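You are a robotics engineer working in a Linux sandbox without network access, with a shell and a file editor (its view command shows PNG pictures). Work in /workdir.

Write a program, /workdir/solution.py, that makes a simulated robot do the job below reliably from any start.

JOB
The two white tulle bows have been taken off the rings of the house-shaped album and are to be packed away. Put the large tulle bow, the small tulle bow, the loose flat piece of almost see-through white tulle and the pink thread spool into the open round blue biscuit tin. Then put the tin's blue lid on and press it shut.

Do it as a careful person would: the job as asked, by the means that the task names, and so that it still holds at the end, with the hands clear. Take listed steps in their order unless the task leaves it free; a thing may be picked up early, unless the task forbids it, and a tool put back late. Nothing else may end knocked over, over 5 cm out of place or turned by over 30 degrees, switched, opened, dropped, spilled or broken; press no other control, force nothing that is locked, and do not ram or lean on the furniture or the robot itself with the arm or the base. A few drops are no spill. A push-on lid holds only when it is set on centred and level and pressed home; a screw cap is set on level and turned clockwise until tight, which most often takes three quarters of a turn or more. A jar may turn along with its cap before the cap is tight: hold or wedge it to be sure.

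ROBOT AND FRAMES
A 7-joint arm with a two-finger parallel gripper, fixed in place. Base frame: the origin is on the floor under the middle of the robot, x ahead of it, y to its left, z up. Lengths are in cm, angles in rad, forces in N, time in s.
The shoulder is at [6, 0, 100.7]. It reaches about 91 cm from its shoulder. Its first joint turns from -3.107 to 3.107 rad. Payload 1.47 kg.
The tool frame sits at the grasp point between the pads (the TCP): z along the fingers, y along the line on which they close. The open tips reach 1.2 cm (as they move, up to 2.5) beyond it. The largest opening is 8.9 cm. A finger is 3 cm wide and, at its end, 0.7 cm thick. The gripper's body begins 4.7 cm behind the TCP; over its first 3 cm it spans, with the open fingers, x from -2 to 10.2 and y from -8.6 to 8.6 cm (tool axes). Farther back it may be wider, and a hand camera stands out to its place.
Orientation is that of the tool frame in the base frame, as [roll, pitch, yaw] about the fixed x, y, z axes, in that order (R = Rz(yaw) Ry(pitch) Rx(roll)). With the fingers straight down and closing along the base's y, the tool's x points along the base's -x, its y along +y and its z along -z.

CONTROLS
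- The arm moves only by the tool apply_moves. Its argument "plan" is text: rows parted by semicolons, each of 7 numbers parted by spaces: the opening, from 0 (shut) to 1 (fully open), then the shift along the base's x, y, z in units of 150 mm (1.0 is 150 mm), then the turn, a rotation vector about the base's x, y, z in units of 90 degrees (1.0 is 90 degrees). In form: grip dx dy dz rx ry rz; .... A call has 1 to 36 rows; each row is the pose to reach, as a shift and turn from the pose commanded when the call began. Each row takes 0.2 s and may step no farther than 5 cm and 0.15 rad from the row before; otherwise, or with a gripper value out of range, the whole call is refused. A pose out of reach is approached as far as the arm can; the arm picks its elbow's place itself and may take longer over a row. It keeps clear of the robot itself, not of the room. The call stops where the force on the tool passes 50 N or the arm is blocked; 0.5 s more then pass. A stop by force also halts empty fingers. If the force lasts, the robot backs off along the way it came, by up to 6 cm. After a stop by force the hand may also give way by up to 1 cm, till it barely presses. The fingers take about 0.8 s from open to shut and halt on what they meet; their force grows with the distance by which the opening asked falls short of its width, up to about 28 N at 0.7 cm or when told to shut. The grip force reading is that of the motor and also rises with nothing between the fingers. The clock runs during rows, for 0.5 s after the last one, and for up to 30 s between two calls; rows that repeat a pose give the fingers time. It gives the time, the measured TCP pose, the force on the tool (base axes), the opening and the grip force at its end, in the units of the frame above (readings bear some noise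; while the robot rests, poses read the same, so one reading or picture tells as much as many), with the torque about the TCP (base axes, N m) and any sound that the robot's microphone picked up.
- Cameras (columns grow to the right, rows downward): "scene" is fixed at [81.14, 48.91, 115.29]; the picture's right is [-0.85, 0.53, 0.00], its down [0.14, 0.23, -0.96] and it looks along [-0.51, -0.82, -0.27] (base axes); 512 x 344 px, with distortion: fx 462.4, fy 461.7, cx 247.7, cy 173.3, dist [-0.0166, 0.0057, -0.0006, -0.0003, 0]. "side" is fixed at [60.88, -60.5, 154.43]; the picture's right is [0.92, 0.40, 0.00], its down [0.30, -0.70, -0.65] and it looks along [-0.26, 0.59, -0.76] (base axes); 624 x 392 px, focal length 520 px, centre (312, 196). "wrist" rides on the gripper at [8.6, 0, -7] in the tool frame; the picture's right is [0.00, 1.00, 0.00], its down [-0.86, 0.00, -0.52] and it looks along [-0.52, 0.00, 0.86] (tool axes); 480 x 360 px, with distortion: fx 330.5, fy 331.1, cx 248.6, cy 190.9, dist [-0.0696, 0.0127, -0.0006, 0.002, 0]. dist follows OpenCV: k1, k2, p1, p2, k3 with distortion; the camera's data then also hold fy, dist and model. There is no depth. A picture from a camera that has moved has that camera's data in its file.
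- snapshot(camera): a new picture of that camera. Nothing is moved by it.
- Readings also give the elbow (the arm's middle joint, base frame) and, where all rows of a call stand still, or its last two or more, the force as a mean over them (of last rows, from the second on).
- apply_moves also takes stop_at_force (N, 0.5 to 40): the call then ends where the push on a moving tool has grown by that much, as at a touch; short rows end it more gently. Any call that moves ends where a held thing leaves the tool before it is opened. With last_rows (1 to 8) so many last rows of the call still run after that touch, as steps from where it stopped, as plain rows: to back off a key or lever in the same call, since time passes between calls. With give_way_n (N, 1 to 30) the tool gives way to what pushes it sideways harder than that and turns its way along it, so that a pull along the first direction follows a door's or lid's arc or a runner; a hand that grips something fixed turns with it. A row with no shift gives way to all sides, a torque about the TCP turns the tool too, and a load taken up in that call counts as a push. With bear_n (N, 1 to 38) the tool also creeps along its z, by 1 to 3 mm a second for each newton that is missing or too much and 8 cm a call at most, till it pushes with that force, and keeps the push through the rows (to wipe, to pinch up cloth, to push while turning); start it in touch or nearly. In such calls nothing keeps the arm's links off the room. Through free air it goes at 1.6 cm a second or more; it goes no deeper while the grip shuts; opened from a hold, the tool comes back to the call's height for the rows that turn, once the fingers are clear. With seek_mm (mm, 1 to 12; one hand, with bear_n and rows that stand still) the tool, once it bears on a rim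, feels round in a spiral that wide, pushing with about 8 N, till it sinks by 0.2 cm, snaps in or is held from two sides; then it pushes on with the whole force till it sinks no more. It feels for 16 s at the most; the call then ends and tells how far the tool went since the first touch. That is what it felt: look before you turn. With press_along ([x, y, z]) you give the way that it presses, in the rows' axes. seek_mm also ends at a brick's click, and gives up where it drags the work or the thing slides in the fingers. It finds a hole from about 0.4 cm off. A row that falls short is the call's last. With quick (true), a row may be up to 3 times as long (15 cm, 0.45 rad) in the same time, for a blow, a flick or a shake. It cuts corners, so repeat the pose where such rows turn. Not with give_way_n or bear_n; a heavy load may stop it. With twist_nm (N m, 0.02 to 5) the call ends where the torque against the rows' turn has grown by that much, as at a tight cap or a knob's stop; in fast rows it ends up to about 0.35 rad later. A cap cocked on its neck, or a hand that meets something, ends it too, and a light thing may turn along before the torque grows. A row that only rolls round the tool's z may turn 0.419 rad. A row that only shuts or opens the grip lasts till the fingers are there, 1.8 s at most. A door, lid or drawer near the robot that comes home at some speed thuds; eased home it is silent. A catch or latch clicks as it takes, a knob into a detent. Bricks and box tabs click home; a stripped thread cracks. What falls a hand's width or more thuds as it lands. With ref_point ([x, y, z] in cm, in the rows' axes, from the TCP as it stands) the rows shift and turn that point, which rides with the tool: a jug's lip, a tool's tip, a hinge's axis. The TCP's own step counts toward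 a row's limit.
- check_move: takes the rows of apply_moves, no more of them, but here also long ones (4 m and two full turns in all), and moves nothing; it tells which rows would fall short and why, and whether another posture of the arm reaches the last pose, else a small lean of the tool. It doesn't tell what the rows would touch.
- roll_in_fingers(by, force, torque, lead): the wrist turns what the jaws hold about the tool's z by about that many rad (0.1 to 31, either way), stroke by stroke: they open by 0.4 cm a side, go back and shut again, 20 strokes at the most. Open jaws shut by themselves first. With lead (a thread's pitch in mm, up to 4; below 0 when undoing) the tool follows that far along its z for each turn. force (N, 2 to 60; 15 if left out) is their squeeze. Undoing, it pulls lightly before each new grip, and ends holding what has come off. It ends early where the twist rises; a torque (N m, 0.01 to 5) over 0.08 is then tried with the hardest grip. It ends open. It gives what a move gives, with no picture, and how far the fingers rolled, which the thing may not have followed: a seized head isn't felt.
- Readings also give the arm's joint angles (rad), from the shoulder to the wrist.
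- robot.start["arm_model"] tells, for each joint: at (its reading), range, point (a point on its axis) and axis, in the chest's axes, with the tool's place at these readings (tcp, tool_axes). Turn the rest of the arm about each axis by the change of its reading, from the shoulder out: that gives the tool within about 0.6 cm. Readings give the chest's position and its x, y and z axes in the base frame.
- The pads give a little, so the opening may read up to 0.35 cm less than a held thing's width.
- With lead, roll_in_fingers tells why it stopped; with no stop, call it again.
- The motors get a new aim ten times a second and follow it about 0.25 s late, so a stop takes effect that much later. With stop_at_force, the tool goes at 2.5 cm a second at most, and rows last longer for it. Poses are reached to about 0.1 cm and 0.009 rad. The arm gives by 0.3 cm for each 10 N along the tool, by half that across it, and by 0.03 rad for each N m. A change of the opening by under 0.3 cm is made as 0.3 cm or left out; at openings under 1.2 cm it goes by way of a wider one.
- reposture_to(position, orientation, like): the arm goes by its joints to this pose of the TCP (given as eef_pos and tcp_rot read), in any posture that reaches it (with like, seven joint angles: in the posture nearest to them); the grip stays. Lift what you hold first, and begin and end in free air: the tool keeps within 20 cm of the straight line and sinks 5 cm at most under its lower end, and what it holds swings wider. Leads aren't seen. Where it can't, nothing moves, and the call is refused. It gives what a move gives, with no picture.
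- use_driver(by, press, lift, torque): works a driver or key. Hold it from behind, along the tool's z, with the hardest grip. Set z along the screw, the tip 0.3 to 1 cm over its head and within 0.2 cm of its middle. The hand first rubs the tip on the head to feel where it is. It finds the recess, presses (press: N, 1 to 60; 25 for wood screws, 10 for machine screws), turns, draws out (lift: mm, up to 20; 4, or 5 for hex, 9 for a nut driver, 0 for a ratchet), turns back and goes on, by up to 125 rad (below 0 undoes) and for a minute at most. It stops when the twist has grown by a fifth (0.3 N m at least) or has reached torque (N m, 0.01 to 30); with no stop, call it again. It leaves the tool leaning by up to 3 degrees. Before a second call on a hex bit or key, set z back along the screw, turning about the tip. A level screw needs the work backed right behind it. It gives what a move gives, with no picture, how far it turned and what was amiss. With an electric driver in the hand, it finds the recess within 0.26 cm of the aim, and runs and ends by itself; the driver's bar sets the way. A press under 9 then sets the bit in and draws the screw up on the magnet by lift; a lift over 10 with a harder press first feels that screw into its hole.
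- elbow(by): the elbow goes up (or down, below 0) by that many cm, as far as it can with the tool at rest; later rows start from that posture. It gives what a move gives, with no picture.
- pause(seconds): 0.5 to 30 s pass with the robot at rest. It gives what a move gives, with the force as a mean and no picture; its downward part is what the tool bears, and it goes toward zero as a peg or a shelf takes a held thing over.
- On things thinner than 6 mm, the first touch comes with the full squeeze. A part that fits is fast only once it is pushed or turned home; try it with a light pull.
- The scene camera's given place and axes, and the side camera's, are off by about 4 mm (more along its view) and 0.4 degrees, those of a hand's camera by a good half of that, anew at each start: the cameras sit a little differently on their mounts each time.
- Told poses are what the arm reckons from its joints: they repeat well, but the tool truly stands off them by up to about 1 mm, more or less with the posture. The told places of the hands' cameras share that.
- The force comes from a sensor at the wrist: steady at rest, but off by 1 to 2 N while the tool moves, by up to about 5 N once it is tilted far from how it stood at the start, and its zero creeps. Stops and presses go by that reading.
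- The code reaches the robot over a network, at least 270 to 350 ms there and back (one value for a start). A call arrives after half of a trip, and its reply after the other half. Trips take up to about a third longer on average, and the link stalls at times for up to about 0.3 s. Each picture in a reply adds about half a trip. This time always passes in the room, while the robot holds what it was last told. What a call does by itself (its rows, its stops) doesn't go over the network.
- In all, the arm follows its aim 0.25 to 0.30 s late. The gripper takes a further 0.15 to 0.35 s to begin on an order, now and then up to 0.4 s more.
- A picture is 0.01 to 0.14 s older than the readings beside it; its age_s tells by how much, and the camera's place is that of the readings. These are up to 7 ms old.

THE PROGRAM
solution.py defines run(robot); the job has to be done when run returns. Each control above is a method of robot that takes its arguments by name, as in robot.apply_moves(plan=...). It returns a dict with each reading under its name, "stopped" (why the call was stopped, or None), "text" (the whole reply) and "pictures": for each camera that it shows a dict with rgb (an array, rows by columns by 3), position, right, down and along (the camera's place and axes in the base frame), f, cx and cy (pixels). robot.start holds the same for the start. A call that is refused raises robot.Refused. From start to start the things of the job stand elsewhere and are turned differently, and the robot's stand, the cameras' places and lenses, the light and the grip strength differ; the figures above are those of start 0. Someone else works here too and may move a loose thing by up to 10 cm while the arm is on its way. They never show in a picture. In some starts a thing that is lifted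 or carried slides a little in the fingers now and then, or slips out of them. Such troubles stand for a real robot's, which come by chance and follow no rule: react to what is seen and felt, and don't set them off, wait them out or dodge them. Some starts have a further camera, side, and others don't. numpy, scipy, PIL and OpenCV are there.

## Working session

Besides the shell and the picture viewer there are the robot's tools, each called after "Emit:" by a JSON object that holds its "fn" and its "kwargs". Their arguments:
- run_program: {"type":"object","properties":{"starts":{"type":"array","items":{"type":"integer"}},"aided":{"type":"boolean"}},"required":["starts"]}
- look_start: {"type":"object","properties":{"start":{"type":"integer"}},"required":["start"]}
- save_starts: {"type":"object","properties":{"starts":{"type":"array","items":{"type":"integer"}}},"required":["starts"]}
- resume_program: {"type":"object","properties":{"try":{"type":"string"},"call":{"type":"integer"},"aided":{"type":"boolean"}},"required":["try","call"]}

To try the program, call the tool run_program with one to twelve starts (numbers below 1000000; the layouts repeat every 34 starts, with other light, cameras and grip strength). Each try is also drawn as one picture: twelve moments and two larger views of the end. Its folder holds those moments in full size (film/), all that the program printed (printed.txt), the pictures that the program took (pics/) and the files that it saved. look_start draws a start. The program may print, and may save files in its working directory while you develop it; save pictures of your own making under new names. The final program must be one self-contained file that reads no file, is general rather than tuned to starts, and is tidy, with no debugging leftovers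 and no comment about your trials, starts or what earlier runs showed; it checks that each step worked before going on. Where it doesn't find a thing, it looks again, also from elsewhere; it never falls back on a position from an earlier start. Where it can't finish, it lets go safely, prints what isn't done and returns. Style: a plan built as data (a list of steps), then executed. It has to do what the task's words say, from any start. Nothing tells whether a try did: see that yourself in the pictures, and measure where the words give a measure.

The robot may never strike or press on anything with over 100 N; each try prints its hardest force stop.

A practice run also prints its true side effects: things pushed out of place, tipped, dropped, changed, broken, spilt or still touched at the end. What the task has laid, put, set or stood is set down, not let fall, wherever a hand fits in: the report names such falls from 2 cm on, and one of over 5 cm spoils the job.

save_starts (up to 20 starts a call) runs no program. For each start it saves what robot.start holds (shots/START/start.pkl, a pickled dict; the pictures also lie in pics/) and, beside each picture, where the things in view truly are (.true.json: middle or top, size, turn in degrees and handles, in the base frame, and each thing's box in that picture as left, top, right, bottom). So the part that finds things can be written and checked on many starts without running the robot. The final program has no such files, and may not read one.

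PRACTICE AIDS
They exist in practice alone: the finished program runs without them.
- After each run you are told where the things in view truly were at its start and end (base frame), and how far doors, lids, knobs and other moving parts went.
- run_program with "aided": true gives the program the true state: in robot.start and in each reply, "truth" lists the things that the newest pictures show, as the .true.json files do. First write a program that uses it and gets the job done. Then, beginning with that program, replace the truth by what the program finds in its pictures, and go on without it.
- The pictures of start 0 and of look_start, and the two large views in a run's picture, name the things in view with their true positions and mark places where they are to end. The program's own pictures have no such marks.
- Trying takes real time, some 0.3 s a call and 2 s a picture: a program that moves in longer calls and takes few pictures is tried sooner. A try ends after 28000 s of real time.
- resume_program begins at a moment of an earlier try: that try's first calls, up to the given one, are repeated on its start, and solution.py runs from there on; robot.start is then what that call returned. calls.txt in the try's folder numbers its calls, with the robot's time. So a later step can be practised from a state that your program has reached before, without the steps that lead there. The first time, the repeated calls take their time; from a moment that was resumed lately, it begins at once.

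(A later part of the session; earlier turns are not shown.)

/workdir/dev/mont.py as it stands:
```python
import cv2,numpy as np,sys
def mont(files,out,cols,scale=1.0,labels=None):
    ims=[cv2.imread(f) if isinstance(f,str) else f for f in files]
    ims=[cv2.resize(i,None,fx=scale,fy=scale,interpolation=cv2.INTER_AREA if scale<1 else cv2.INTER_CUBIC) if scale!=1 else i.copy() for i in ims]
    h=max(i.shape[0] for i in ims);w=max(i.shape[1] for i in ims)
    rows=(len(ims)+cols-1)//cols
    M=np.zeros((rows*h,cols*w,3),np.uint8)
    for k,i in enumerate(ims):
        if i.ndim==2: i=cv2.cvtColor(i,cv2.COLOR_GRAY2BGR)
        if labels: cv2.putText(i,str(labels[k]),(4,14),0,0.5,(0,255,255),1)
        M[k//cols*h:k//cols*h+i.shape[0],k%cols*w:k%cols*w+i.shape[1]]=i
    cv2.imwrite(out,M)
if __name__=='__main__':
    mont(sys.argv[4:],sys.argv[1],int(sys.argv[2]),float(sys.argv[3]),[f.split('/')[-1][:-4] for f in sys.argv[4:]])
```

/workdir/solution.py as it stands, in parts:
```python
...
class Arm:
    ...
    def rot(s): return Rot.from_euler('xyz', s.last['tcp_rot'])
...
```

Emit:
{"fn": "run_program", "kwargs": {"starts": [1,2,3], "aided": true}}

```text
start 1: the program ran to its end; ended at 62 s after 46 calls; force stops 0; side effects: none; picture: runs/005_start1/film.png
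truly, at the start (base frame, cm): tulle piece middle [40.4, -0.3, 76.3], its own corners [[35.8, 5.1, 76.0], [36.6, -5.6, 76.0], [44.8, -5.6, 76.0], [44.0, 5.1, 76.0]], 100% lying open; biscuit tin middle [25.4, 13.7, 78.5], turned 21.0 degrees; thread spool middle [23.3, 32.3, 78.1], turned -77.0 degrees; large tulle bow middle [51.4, 12.0, 77.2], its own corners [[53.1, 6.4, 77.7], [49.1, 12.9, 76.4], [54.1, 15.5, 77.3], [52.6, 17.7, 78.1]], 49% lying open; small tulle bow middle [56.0, 28.8, 76.7], its own corners [[57.9, 30.8, 79.1], [58.2, 28.7, 78.8], [57.6, 26.4, 78.4], [57.3, 32.0, 78.7]], 35% lying open; lid middle [40.0, 38.0, 77.7], turned -90.0 degrees; window frame middle [50.4, 55.5, 76.1], turned -93.0 degrees; window backing middle [61.2, 55.5, 76.1], turned -88.0 degrees
truly, at the end (base frame, cm): tulle piece middle [40.4, -0.3, 76.3], its own corners [[35.8, 5.1, 76.0], [36.6, -5.6, 76.0], [44.8, -5.6, 76.0], [44.0, 5.1, 76.0]], 100% lying open; biscuit tin middle [25.6, 13.8, 78.5], turned 21.0 degrees; large tulle bow middle [51.4, 12.0, 77.2], its own corners [[53.1, 6.4, 77.7], [49.1, 12.9, 76.4], [54.1, 15.5, 77.3], [52.6, 17.7, 78.1]], 49% lying open; small tulle bow middle [56.0, 28.8, 76.7], its own corners [[57.9, 30.8, 79.1], [58.2, 28.7, 78.8], [57.6, 26.4, 78.4], [57.3, 32.0, 78.7]], 35% lying open; lid middle [25.6, 13.8, 81.3], turned -90.0 degrees
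truly, parts that move: desk lamp head turns from 0 (shut) to 50 (open) degrees: 0 at the start, 0 to 0 on the way, 0 at the end
0.0, 37.9, 91.3], 'tilt': 0, 'foot_top_z': [89.6, 93.0]}
 t 41.8 [25.35, 13.68, 86.85] [-3.14, 0.002, -3.138] F [0.0, -0.1, -1.0] M [0.01, -0.01, 0.01] w 2.13 27.3  [] real 2.1
    lid {'centre': [25.4, 13.7, 84.1], 'tilt': 0, 'foot_top_z': [82.4, 85.8]}
set t 45.1 [25.38, 13.7, 84.03] [-3.138, 0.002, -3.138] F [-0.4, -0.9, -1.7] M [-0.06, 0.01, 0.0] w 2.13 26.8 stopped in row 8: the force on the tool changed by as much as was aske ['heard: snap'] real 2.2
    lid {'centre': [25.4, 13.7, 81.3], 'tilt': 0, 'foot_top_z': [79.6, 83.0]}
    biscuit tin {'centre': [25.4, 13.7, 78.5], 'tilt': 0, 'foot_top_z': [76.0, 81.0]}
press6 t 47.6 [25.43, 13.75, 84.03] [-3.138, 0.002, -3.138] F [-2.4, -1.8, 5.1] M [-0.07, 0.04, 0.0] w 2.13 27.1  [] real 2.1
[]
    lid {'centre': [25.4, 13.7, 81.3], 'tilt': 0, 'foot_top_z': [79.6, 83.0]}
    biscuit tin {'centre': [25.4, 13.7, 78.5], 'tilt': 0, 'foot_top_z': [76.0, 81.0]}
press12 t 50.2 [25.43, 13.77, 84.03] [-3.14, 0.004, -3.138] F [-4.6, -3.3, 10.4] M [-0.09, 0.06, 0.0] w 2.13 26.7  [] real 2.1
[]
    lid {'centre': [25.4, 13.7, 81.3], 'tilt': 0, 'foot_top_z': [79.6, 83.0]}
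    biscuit tin {'centre': [25.4, 13.7, 78.5], 'tilt': 0, 'foot_top_z': [76.0, 81.0]}
press20 t 52.7 [25.45, 13.79, 84.03] [-3.14, 0.004, -3.138] F [-8.0, -5.8, 18.2] M [-0.11, 0.12, 0.0] w 2.13 27.0  [] real 2.0
[]
    lid {'centre': [25.5, 13.8, 81.3], 'tilt': 0, 'foot_top_z': [79.6, 83.0]}
    biscuit tin {'centre': [25.5, 13.8, 78.5], 'tilt': 0, 'foot_top_z': [76.0, 81.0]}
press30 t 55.3 [25.51, 13.79, 83.99] [-3.14, 0.005, -3.138] F [-11.4, -8.8, 30.4] M [-0.15, 0.21, 0.01] w 2.13 26.9  [] real 2.1
[]
    lid {'centre': [25.5, 13.8, 81.3], 'tilt': 0, 'foot_top_z': [79.6, 83.0]}
    biscuit tin {'centre': [25.5, 13.8, 78.5], 'tilt': 0, 'foot_top_z': [76.0, 81.0]}
press38 t 57.8 [25.56, 13.82, 83.98] [3.141, 0.004, -3.138] F [-13.9, -10.5, 35.8] M [-0.16, 0.24, 0.0] w 2.13 27.2  [] real 2.4
[]
    lid {'centre': [25.5, 13.8, 81.3], 'tilt': 0, 'foot_top_z': [79.6, 83.0]}
    biscuit tin {'centre': [25.5, 13.8, 78.5], 'tilt': 0, 'foot_top_z': [76.0, 81.0]}
open t 60.1 [25.51, 13.79, 83.75] [3.14, 0.007, -3.138] F [0.7, 0.1, 3.6] M [-0.01, 0.02, -0.01] w 4.48 0.0  [] real 2.0
 t 61.6 [25.4, 13.68, 93.49] [3.141, 0.006, -3.138] F [0.0, 0.1, -0.1] M [-0.02, -0.01, 0.0] w 4.48 0.2  [] real 1.1
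    lid {'centre': [25.6, 13.8, 81.3], 'tilt': 0, 'foot_top_z': [79.6, 83.0]}
    biscuit tin {'centre': [25.6, 13.8, 78.5], 'tilt': 0, 'foot_top_z': [76.0, 81.0]}

start 2: the program ran to its end; ended at 60 s after 46 calls; force stops 0; side effects: none; picture: runs/005_start2/film.png
truly, at the start (base frame, cm): tulle piece middle [40.4, -0.3, 76.3], its own corners [[35.8, 5.1, 76.0], [36.6, -5.6, 76.0], [44.8, -5.6, 76.0], [44.0, 5.1, 76.0]], 100% lying open; biscuit tin middle [37.9, 14.2, 78.5], turned -170.0 degrees; thread spool middle [19.6, 40.3, 78.1], turned 71.0 degrees; large tulle bow middle [51.4, 12.0, 77.2], its own corners [[53.1, 6.4, 77.7], [49.1, 12.9, 76.4], [54.1, 15.5, 77.3], [52.6, 17.7, 78.1]], 49% lying open; small tulle bow middle [56.0, 28.8, 76.7], its own corners [[57.9, 30.8, 79.1], [58.2, 28.7, 78.8], [57.6, 26.4, 78.4], [57.3, 32.0, 78.7]], 35% lying open; lid middle [40.0, 38.0, 77.7], turned -90.0 degrees; window frame middle [50.4, 55.5, 76.1], turned -93.0 degrees; card tag middle [71.3, 25.6, 76.1], turned -86.0 degrees; card tag middle [70.8, 18.0, 76.1], turned -92.0 degrees; window backing middle [61.2, 55.5, 76.1], turned -88.0 degrees; desk lamp head middle [82.8, 20.7, 114.1], turned to 0.0 degrees (shut 0.0, open 50.0); card tag middle [71.2, 10.5, 76.1], turned -87.0 degrees
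truly, at the end (base frame, cm): tulle piece middle [40.4, -0.3, 76.3], its own corners [[35.8, 5.1, 76.0], [36.6, -5.6, 76.0], [44.8, -5.6, 76.0], [44.0, 5.1, 76.0]], 100% lying open; biscuit tin middle [38.0, 14.2, 78.5], turned -170.0 degrees; large tulle bow middle [51.4, 12.0, 77.2], its own corners [[53.1, 6.4, 77.7], [49.1, 12.9, 76.4], [54.1, 15.5, 77.3], [52.6, 17.7, 78.1]], 49% lying open; small tulle bow middle [56.0, 28.8, 76.7], its own corners [[57.9, 30.8, 79.1], [58.2, 28.7, 78.8], [57.6, 26.4, 78.4], [57.3, 32.0, 78.7]], 35% lying open; lid middle [38.0, 14.3, 81.4], turned -90.0 degrees; card tag middle [70.8, 18.0, 76.1], turned -92.0 degrees; card tag middle [71.2, 10.5, 76.1], turned -87.0 degrees; card tag middle [71.3, 25.6, 76.1], turned -86.0 degrees; album cover middle [57.9, -22.0, 86.0], turned to 24.8 degrees (shut 0.0, open 255.0); striped album page middle [61.0, -22.0, 84.7], turned to 9.2 degrees (shut 0.0, open 255.0); flowered album page middle [61.5, -22.5, 85.0], turned to 9.6 degrees (shut 0.0, open 255.0)
truly, parts that move: desk lamp head turns from 0 (shut) to 50 (open) degrees: 0 at the start, 0 to 0 on the way, 0 at the end; album cover turns from 0 (shut) to 255 (open) degrees: 24.8 at the start, 24.8 to 24.8 on the way, 24.8 at the end; striped album page turns from 0 (shut) to 255 (open) degrees: 9.2 at the start, 9.2 to 9.2 on the way, 9.2 at the end; flowered album page turns from 0 (shut) to 255 (open) degrees: 9.6 at the start, 9.6 to 9.6 on the way, 9.6 at the end; dotted album page turns from 0 (shut) to 255 (open) degrees: 2.8 at the start, 2.8 to 2.8 on the way, 2.8 at the end
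centre': [40.0, 38.0, 91.3], 'tilt': 0, 'foot_top_z': [89.6, 93.0]}
 t 40.3 [38.26, 14.19, 86.88] [-3.14, 0.003, -3.141] F [-0.1, 0.2, -0.9] M [-0.02, -0.02, -0.02] w 2.13 28.1  [] real 1.9
    lid {'centre': [38.3, 14.2, 84.2], 'tilt': 0, 'foot_top_z': [82.4, 85.9]}
set t 43.3 [38.27, 14.25, 85.24] [-3.138, 0.003, -3.141] F [-0.3, 0.4, -1.2] M [-0.06, -0.06, -0.01] w 2.13 28.6 stopped in row 5: the force on the tool changed by as much as was aske [] real 2.0
    lid {'centre': [38.2, 14.2, 82.5], 'tilt': 3, 'foot_top_z': [80.4, 84.6]}
    biscuit tin {'centre': [37.9, 14.2, 78.5], 'tilt': 0, 'foot_top_z': [76.0, 81.0]}
press6 t 45.9 [38.32, 14.2, 85.04] [3.14, -0.003, -3.14] F [0.0, -0.8, 5.3] M [0.14, 0.31, 0.01] w 2.13 28.4  [] real 2.3
[]
    lid {'centre': [38.3, 14.2, 82.3], 'tilt': 4, 'foot_top_z': [80.1, 84.5]}
    biscuit tin {'centre': [37.9, 14.2, 78.5], 'tilt': 0, 'foot_top_z': [76.0, 81.0]}
press12 t 48.5 [38.39, 14.21, 84.9] [-3.141, -0.012, -3.142] F [-1.5, -2.7, 11.4] M [0.01, 0.59, 0.05] w 2.13 27.4  [] real 2.5
[]
    lid {'centre': [38.3, 14.2, 82.2], 'tilt': 6, 'foot_top_z': [79.8, 84.5]}
    biscuit tin {'centre': [37.9, 14.2, 78.5], 'tilt': 0, 'foot_top_z': [76.0, 81.0]}
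press20 t 51.0 [38.43, 14.22, 84.74] [3.14, -0.018, -3.141] F [-2.6, -2.8, 18.2] M [0.05, 0.93, 0.0] w 2.13 28.2  [] real 2.5
[]
    lid {'centre': [38.3, 14.2, 82.0], 'tilt': 7, 'foot_top_z': [79.4, 84.6]}
    biscuit tin {'centre': [37.9, 14.2, 78.5], 'tilt': 0, 'foot_top_z': [76.0, 81.0]}
press30 t 53.6 [38.44, 14.23, 84.75] [3.14, -0.016, -3.141] F [-7.5, -5.0, 29.3] M [-0.04, 0.99, 0.01] w 2.13 28.8  [] real 2.2
[]
    lid {'centre': [38.3, 14.2, 82.0], 'tilt': 7, 'foot_top_z': [79.4, 84.6]}
    biscuit tin {'centre': [37.9, 14.2, 78.5], 'tilt': 0, 'foot_top_z': [76.0, 81.0]}
press38 t 56.2 [38.47, 14.25, 84.75] [3.14, -0.016, -3.141] F [-11.5, -7.2, 38.6] M [-0.07, 1.03, -0.01] w 2.13 27.8  [] real 2.3
[]
    lid {'centre': [38.4, 14.3, 82.0], 'tilt': 7, 'foot_top_z': [79.4, 84.6]}
    biscuit tin {'centre': [38.0, 14.2, 78.5], 'tilt': 0, 'foot_top_z': [76.0, 81.0]}
open t 58.0 [38.17, 14.19, 83.97] [-3.138, -0.002, -3.141] F [-0.3, -0.2, 0.3] M [0.04, -0.05, 0.0] w 4.47 0.1  [] real 1.4
 t 59.7 [38.26, 14.15, 93.99] [-3.14, 0.002, 3.142] F [0.0, 0.1, -0.5] M [0.0, -0.01, 0.0] w 4.47 0.1  [] real 0.9
    lid {'centre': [38.0, 14.3, 81.4], 'tilt': 0, 'foot_top_z': [79.7, 83.1]}
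    biscuit tin {'centre': [38.0, 14.2, 78.5], 'tilt': 0, 'foot_top_z': [76.0, 81.0]}

start 3: the program ran to its end; ended at 60 s after 46 calls; force stops 0; side effects: none; picture: runs/005_start3/film.png
truly, at the start (base frame, cm): tulle piece middle [45.4, -0.3, 76.3], its own corners [[40.8, 5.1, 76.0], [41.6, -5.6, 76.0], [49.8, -5.6, 76.0], [49.0, 5.1, 76.0]], 100% lying open; biscuit tin middle [31.7, 18.4, 78.5], turned 34.0 degrees; thread spool middle [30.7, 38.7, 78.1], turned 62.0 degrees; large tulle bow middle [56.4, 12.0, 77.2], its own corners [[58.1, 6.4, 77.7], [54.1, 12.9, 76.4], [59.1, 15.5, 77.3], [57.6, 17.7, 78.1]], 49% lying open; small tulle bow middle [61.0, 28.8, 76.7], its own corners [[62.9, 30.7, 79.1], [63.2, 28.7, 78.8], [62.6, 26.4, 78.4], [62.3, 32.0, 78.7]], 35% lying open; lid middle [45.0, 38.0, 77.7], turned -90.0 degrees; large tulle bow knot middle [65.3, -18.0, 95.4], turned to 0.0 degrees (shut 0.0, open 188.0); card tag middle [75.8, 18.0, 76.1], turned -92.0 degrees
truly, at the end (base frame, cm): tulle piece middle [45.4, -0.3, 76.3], its own corners [[40.8, 5.1, 76.0], [41.6, -5.6, 76.0], [49.8, -5.6, 76.0], [49.0, 5.1, 76.0]], 100% lying open; biscuit tin middle [31.7, 18.5, 78.5], turned 34.0 degrees; large tulle bow middle [56.4, 12.0, 77.2], its own corners [[58.1, 6.4, 77.7], [54.1, 12.9, 76.4], [59.1, 15.5, 77.3], [57.6, 17.7, 78.1]], 49% lying open; small tulle bow middle [61.0, 28.8, 76.7], its own corners [[62.9, 30.7, 79.1], [63.2, 28.7, 78.8], [62.6, 26.4, 78.4], [62.3, 32.0, 78.7]], 35% lying open; lid middle [32.0, 18.6, 81.9], turned -92.0 degrees
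truly, parts that move: large tulle bow knot turns from 0 (shut) to 188 (open) degrees: 0 at the start, 0 to 0 on the way, 0 at the end
entre': [45.0, 37.9, 91.4], 'tilt': 0, 'foot_top_z': [89.7, 93.1]}
 t 38.9 [32.35, 18.37, 86.88] [3.138, -0.004, -3.133] F [-0.4, 0.0, -1.0] M [-0.01, -0.07, -0.01] w 2.04 27.8  [] real 1.9
    lid {'centre': [32.4, 18.4, 84.1], 'tilt': 2, 'foot_top_z': [82.2, 86.0]}
set t 41.8 [32.36, 18.42, 85.56] [3.14, -0.004, -3.133] F [-0.1, 0.5, -1.0] M [-0.09, -0.01, 0.0] w 2.04 27.6 stopped in row 5: the force on the tool changed by as much as was aske [] real 1.8
    lid {'centre': [32.4, 18.4, 82.9], 'tilt': 2, 'foot_top_z': [80.8, 84.9]}
    biscuit tin {'centre': [31.7, 18.4, 78.5], 'tilt': 0, 'foot_top_z': [76.0, 81.0]}
press6 t 44.5 [32.41, 18.44, 85.26] [3.131, -0.005, -3.135] F [0.6, -2.6, 6.0] M [0.11, 0.08, -0.02] w 2.04 27.5  [] real 2.4
[]
    lid {'centre': [32.4, 18.4, 82.5], 'tilt': 3, 'foot_top_z': [80.4, 84.6]}
    biscuit tin {'centre': [31.7, 18.4, 78.5], 'tilt': 0, 'foot_top_z': [76.0, 81.0]}
press12 t 47.2 [32.5, 18.43, 85.19] [3.133, -0.01, -3.135] F [-0.6, -3.7, 10.9] M [-0.02, 0.31, -0.01] w 2.04 28.2  [] real 2.6
[]
    lid {'centre': [32.4, 18.4, 82.5], 'tilt': 4, 'foot_top_z': [80.2, 84.7]}
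    biscuit tin {'centre': [31.7, 18.4, 78.5], 'tilt': 0, 'foot_top_z': [76.0, 81.0]}
press20 t 49.9 [32.54, 18.45, 85.12] [3.133, -0.018, -3.135] F [-1.9, -4.6, 19.5] M [-0.13, 0.64, 0.0] w 2.04 27.9  [] real 2.6
[]
    lid {'centre': [32.5, 18.4, 82.4], 'tilt': 6, 'foot_top_z': [80.0, 84.8]}
    biscuit tin {'centre': [31.7, 18.4, 78.5], 'tilt': 0, 'foot_top_z': [76.0, 81.0]}
press30 t 52.5 [32.59, 18.46, 85.07] [3.133, -0.024, -3.135] F [-2.1, -9.1, 28.6] M [-0.2, 0.95, 0.04] w 2.04 27.7  [] real 2.6
[]
    lid {'centre': [32.5, 18.5, 82.3], 'tilt': 7, 'foot_top_z': [79.9, 84.8]}
    biscuit tin {'centre': [31.7, 18.4, 78.5], 'tilt': 0, 'foot_top_z': [76.0, 81.0]}
press38 t 55.1 [32.62, 18.48, 85.01] [3.131, -0.031, -3.133] F [-2.3, -9.6, 35.4] M [-0.32, 1.2, 0.06] w 2.04 27.4  [] real 2.5
[]
    lid {'centre': [32.5, 18.5, 82.3], 'tilt': 7, 'foot_top_z': [79.7, 84.9]}
    biscuit tin {'centre': [31.7, 18.5, 78.5], 'tilt': 0, 'foot_top_z': [76.0, 81.0]}
open t 57.6 [32.43, 18.48, 84.68] [3.14, -0.005, -3.135] F [0.6, 0.4, 5.9] M [-0.01, 0.04, -0.01] w 4.52 0.5  [] real 2.0
 t 59.1 [32.24, 18.39, 94.41] [3.138, -0.002, -3.135] F [0.0, 0.0, 0.2] M [0.01, -0.01, 0.0] w 4.4 0.0  [] real 1.3
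    lid {'centre': [32.0, 18.6, 81.9], 'tilt': 6, 'foot_top_z': [79.2, 84.6]}
    biscuit tin {'centre': [31.7, 18.5, 78.5], 'tilt': 0, 'foot_top_z': [76.0, 81.0]}
```

```bash
cd /workdir; head -22 runs/005_start1/printed.txt | cut -c1-200; python3 dev/mont.py dev/m.png 4 1.0 $(ls runs/005_start1/pics/*_wrist.png | tail -n +3 | head -13) $(ls runs/005_start1/pics/*_wrist.png | tail -n 1) $(ls runs/005_start3/pics/*_wrist.png | tail -n 2)
```

```text
 t 1.7 [38.0, 20.02, 112.02] [3.14, 0.002, 3.14] F [-0.3, -0.2, 0.4] M [0.03, -0.05, 0.0] w 8.87 0.2  [] real 1.0
 t 5.4 [23.39, 32.35, 88.1] [-3.141, -0.005, -3.142] F [0.0, -0.2, -0.2] M [0.02, -0.01, 0.0] w 5.28 0.0  [] real 1.8
 t 7.6 [23.27, 32.29, 79.95] [-3.14, -0.005, -3.142] F [0.1, -0.1, 0.3] M [0.01, 0.01, 0.01] w 5.28 0.0  [] real 0.9
shut t 10.3 [23.28, 32.3, 79.98] [-3.14, -0.005, -3.142] F [-0.1, -0.6, 2.4] M [-0.02, 0.04, 0.0] w 2.72 27.2  [] real 1.9
 t 13.3 [25.27, 13.57, 89.88] [-3.14, 0.002, 2.841] F [-0.2, -0.3, 0.1] M [0.04, -0.03, 0.0] w 2.72 27.5  [] real 2.4
 t 15.1 [25.43, 13.73, 81.05] [-3.14, 0.0, 2.841] F [-0.2, -0.1, -0.2] M [0.01, -0.04, 0.0] w 2.72 26.9  [] real 1.6
lower t 16.7 [25.49, 13.76, 80.34] [-3.14, 0.0, 2.841] F [-0.3, -0.2, 0.4] M [0.01, -0.04, -0.01] w 2.72 27.1 stopped in row 4: the force on the tool changed by as much as was aske [] real 1.6
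    thread spool {'centre': [25.5, 13.7, 78.6], 'tilt': 0, 'foot_top_z': [76.4, 80.7]}
open t 18.4 [25.5, 13.77, 80.34] [-3.14, 0.0, 2.841] F [-0.2, 0.0, 0.2] M [0.0, -0.03, 0.0] w 4.01 0.1  [] real 1.4
 t 20.6 [25.31, 13.65, 90.13] [3.142, 0.003, 2.843] F [-0.1, 0.1, 0.2] M [-0.01, -0.02, 0.0] w 4.01 0.0  [] real 0.9
    thread spool {'centre': [25.5, 13.7, 78.5], 'tilt': 0, 'foot_top_z': [76.4, 80.7]}
 t 23.9 [28.05, 37.97, 87.88] [3.138, 0.002, -3.141] F [-0.1, -0.2, 0.0] M [0.02, -0.01, 0.0] w 5.28 0.0  [] real 1.6
 t 25.4 [28.02, 38.03, 79.57] [-3.138, 0.296, 3.136] F [-0.2, 0.1, -0.2] M [-0.02, -0.06, 0.01] w 5.28 0.1  [] real 1.0
 t 29.4 [39.92, 38.05, 87.98] [-3.14, 0.002, -3.138] F [-0.1, 0.0, -0.3] M [0.0, -0.02, 0.0] w 4.41 0.1  [] real 1.9
 t 31.1 [40.07, 38.03, 81.94] [-3.14, 0.002, -3.138] F [0.1, 0.0, 0.0] M [0.01, 0.01, 0.0] w 4.41 0.1  [] real 0.8
touch lid t 33.0 [40.01, 37.99, 80.25] [-3.14, 0.002, -3.138] F [-0.4, -0.6, 1.1] M [-0.01, -0.01, 0.01] w 4.41 0.2 stopped in row 6: the force on the tool changed by as much as was aske [] real 1.5
 t 34.6 [40.0, 38.02, 80.47] [-3.14, 0.002, -3.138] F [-0.2, -0.1, 0.1] M [0.01, -0.04, 0.0] w 4.41 0.1  [] real 1.1
shut t 36.5 [40.01, 38.01, 80.46] [-3.14, 0.002, -3.138] F [-0.4, -0.1, 0.0] M [0.04, -0.08, 0.0] w 2.13 27.2  [] real 1.4
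    lid {'centre': [40.0, 38.0, 77.7], 'tilt': 0, 'foot_top_z': [76.0, 79.4]}
 t 38.9 [40.0, 37.95, 94.09] [-3.14, 0.004, -3.138] F [0.1, 0.2, -0.7] M [-0.04, 0.0, -0.01] w 2.13 27.3  [] real 1.8
    lid {'centre': [40.0, 37.9, 91.3], 'tilt': 0, 'foot_top_z': [89.6, 93.0]}
 t 41.8 [25.35, 13.68, 86.85] [-3.14, 0.002, -3.138] F [0.0, -0.1, -1.0] M [0.01, -0.01, 0.01] w 2.13 27.3  [] real 2.1
```

View /workdir/dev/m.png

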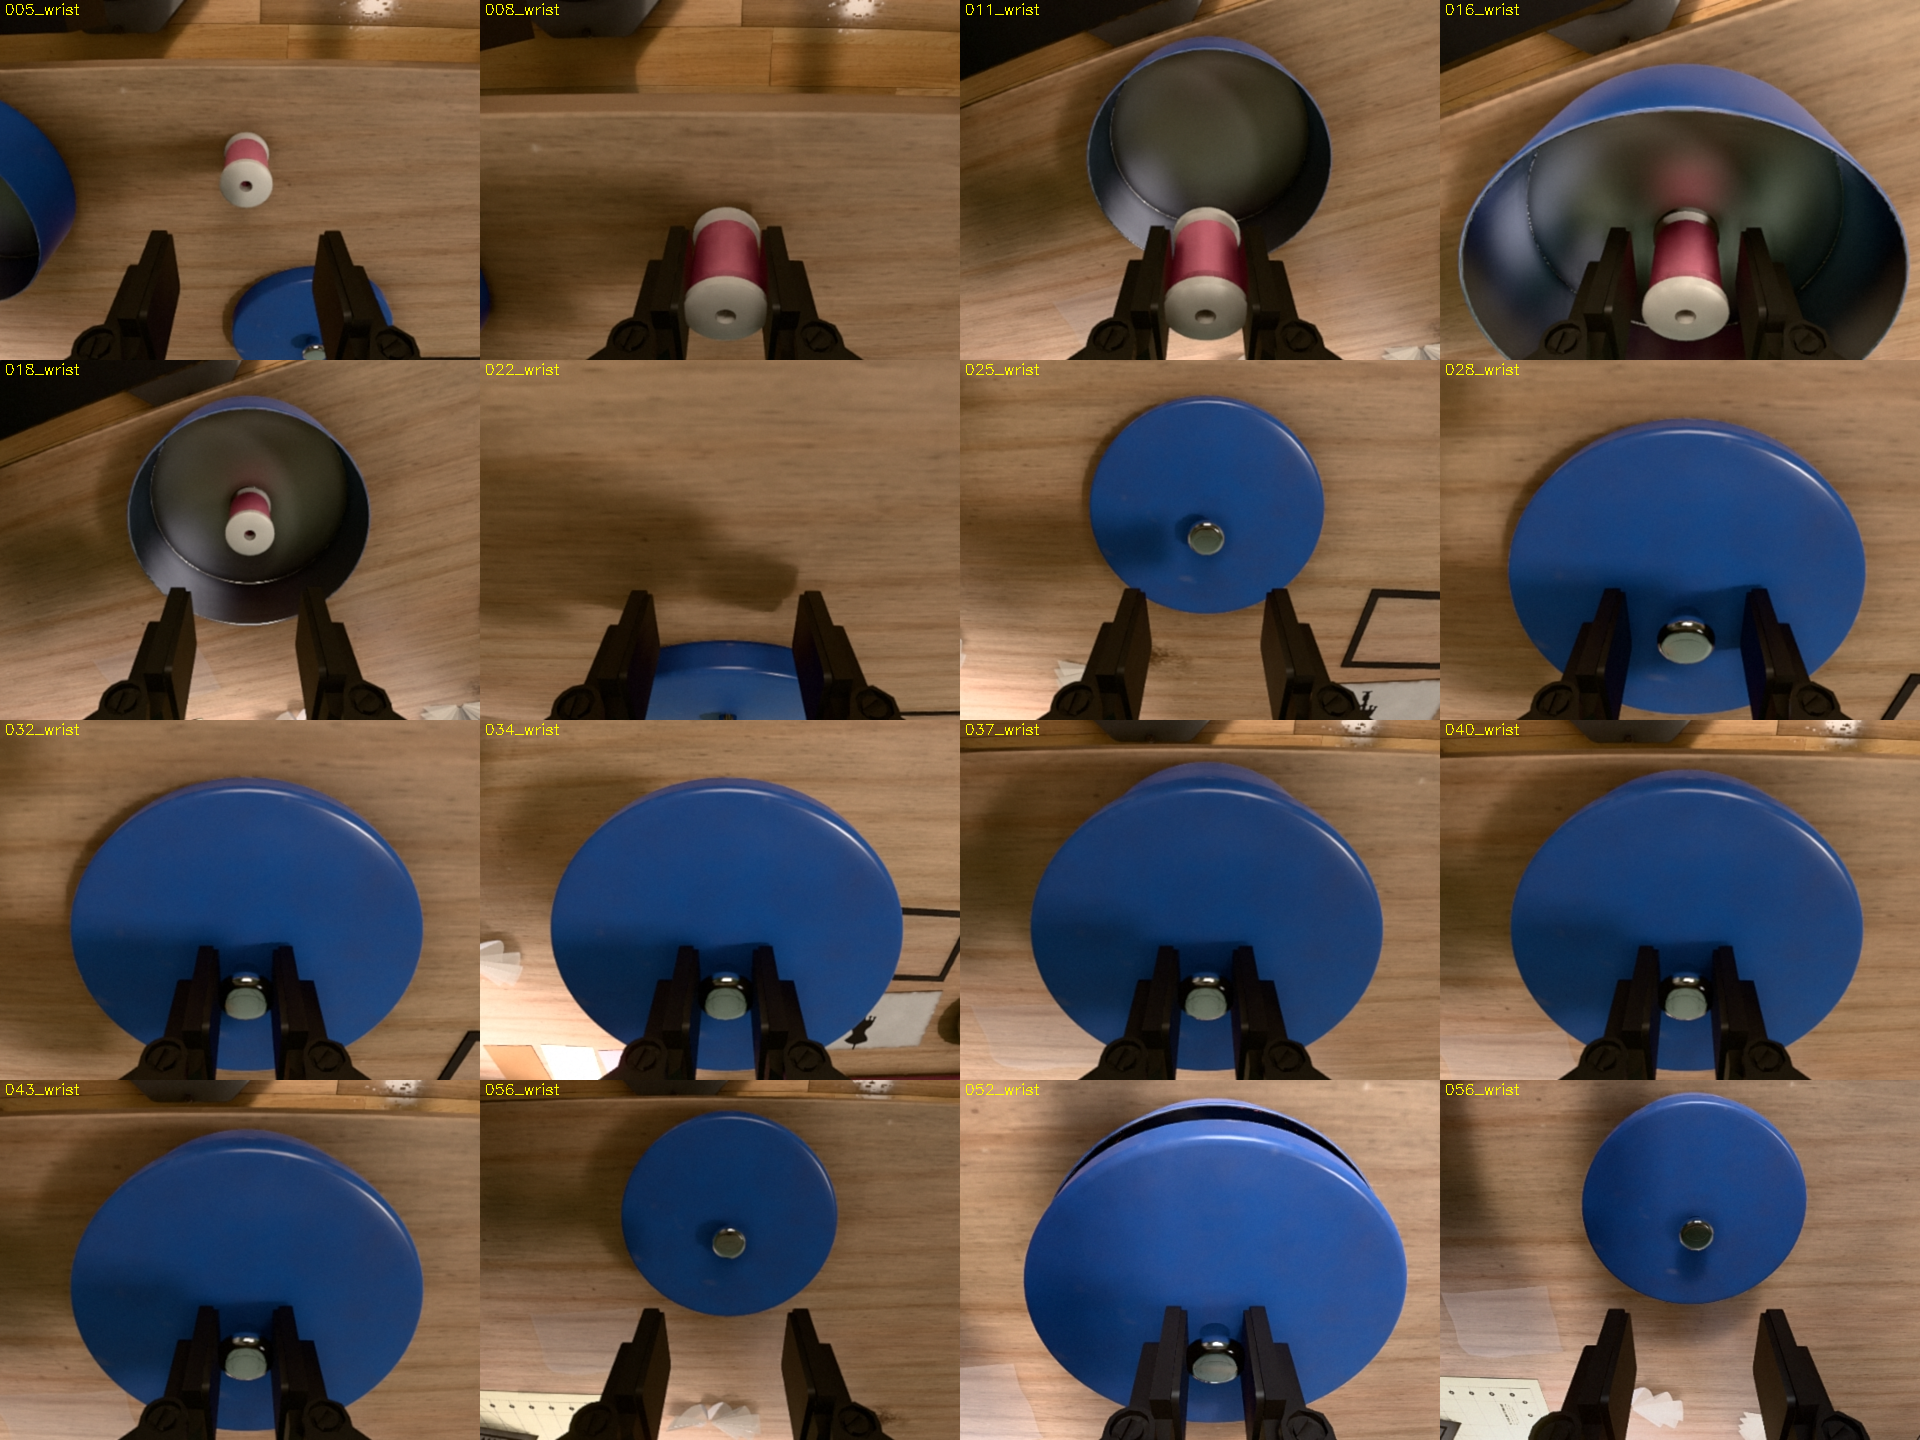

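```bash
cd /workdir; cat > dev/base2.py <<'E'
import numpy as np, cv2, time, pickle
from scipy.spatial.transform import Rotation as Rot
AXIS=np.array([6.0,0.0])
def tool_rotation(yaw, lean=0.0):
    return Rot.from_euler('z', yaw) * Rot.from_euler('y', lean + np.pi)
def bearing(p): return float(np.arctan2(p[1]-AXIS[1], p[0]-AXIS[0]))
def polar(az, rho): return AXIS+rho*np.array([np.cos(az),np.sin(az)])
class Arm:
    def __init__(s, robot):
        s.robot = robot; s.last = robot.start; s.grip = 1.0; s.truth = {}; s.log=[]; s.shots=[]
        s.note(robot.start); s.yaw=0; s.sync()
    def sync(s):
        s.pos=np.array(s.last['eef_pos'],float); s.rot=Rot.from_euler('xyz', s.last['tcp_rot'])
        m=s.rot.as_matrix(); yaw=np.arctan2(-m[0,1],m[1,1]); s.yaw+= (yaw-s.yaw+np.pi)%(2*np.pi)-np.pi; s.lean=np.arcsin(m[2,0])
    def note(s, r):
        if 'eef_pos' in r: s.last = r
        for t in r.get('truth', []) or []: s.truth[t['name']] = t
        return r
    def go(s,pos=None,yaw=None,lean=None,grip=None,step=4.5,arc=False,tag='',**kw):
        pos=s.pos if pos is None else np.array(pos,float); yaw=s.yaw if yaw is None else yaw; lean=s.lean if lean is None else lean; grip=s.grip if grip is None else grip
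        def at(u):
            p=s.pos+(pos-s.pos)*u
            if arc:
                a0,a1=bearing(s.pos),bearing(pos); r0,r1=np.linalg.norm(s.pos[:2]-AXIS),np.linalg.norm(pos[:2]-AXIS)
                p[:2]=polar(a0+(a1-a0)*u,r0+(r1-r0)*u)
            return p,tool_rotation(s.yaw+(yaw-s.yaw)*u,s.lean+(lean-s.lean)*u)
        L=np.linalg.norm(np.diff([at(u)[0] for u in np.linspace(0,1,21)],axis=0),axis=1).max()*20
        n=max(1,int(np.ceil(max(L/step,np.hypot(yaw-s.yaw,lean-s.lean)/.135))))
        way=[at(k/n) for k in range(1,n+1)]
        for i in range(0,n,36):
            rows=[[grip,*((p-s.pos)/15),*((r*s.rot.inv()).as_rotvec()/(np.pi/2))] for p,r in way[i:i+36]]
            r=s.note(s.robot.apply_moves(plan='; '.join(' '.join(f'{v:.5f}' for v in row) for row in rows), **kw))
            s.pos,s.rot=way[i:i+36][-1]
        s.yaw,s.lean,s.grip=yaw,lean,grip
        err=np.linalg.norm(s.pos-r['eef_pos']); rerr=(s.rot*Rot.from_euler('xyz', r['tcp_rot']).inv()).magnitude()
        s.log.append((tag,pos,yaw,lean,r['text']))
        if r['stopped'] or err>.3 or rerr>.03:
            if not kw: print(tag,np.round(pos,1),round(yaw,2),'err',round(err,2),round(rerr,2),(r['stopped'] or '')[:90])
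            s.sync()
        return r
    def snap(s, tag, cam='wrist'):
        r = s.note(s.robot.snapshot(camera=cam)); p=r['pictures'][cam]
        s.shots.append(dict(tag=tag,cam=cam,pic=p,truth=dict(s.truth),t=s.last['t'],eef_pos=s.last['eef_pos'],tcp_rot=s.last['tcp_rot'],gripper_width=s.last['gripper_width']))
        return p
E
cat > dev/e4.py <<'E'
def run(robot):
    a = Arm(robot); T=a.truth
    azs=np.radians([75,47,19,-9,-37])
    for az in azs:
        a.go([*polar(az,35),106],az-.25,.5,1,arc=True,tag='in'); a.snap('inner')
    for az in azs[::-1]:
        a.go([*polar(az,43),105],az-.25,.08,1,arc=True,tag='out'); a.snap('outer')
    T0={k:np.array(v['centre']) for k,v in T.items()}
    names=('large tulle bow','small tulle bow','tulle piece','thread spool','lid','biscuit tin')
    for n in names:
        c=np.array(T[n]['centre'][:2]); az=bearing(c)
        yaw=az-np.pi/2
        d=np.array([np.cos(yaw),np.sin(yaw)])
        a.go([*c,96],yaw,0,1,arc=True,tag=n); a.snap(n+' high')
        if 'bow' in n or 'piece' in n: yaw=az-.3
        z={'biscuit tin':89}.get(n,87)
        a.go([*c,z],yaw,0,.7,tag=n); a.snap(n+' low')
        a.go([*c,96],yaw,0,1,tag=n)
    for n in names:
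        d=np.linalg.norm(T[n]['centre']-T0[n])
        if d>.3: print('moved',n,T0[n],T[n]['centre'])
    print([l for l in a.last['text'].split('\n') if 'hardest' in l])
    pickle.dump(dict(shots=a.shots,log=a.log,start=robot.start),open('data.pkl','wb'))
E
cat dev/base2.py dev/e4.py > solution.py
```

```text
(no output)
```

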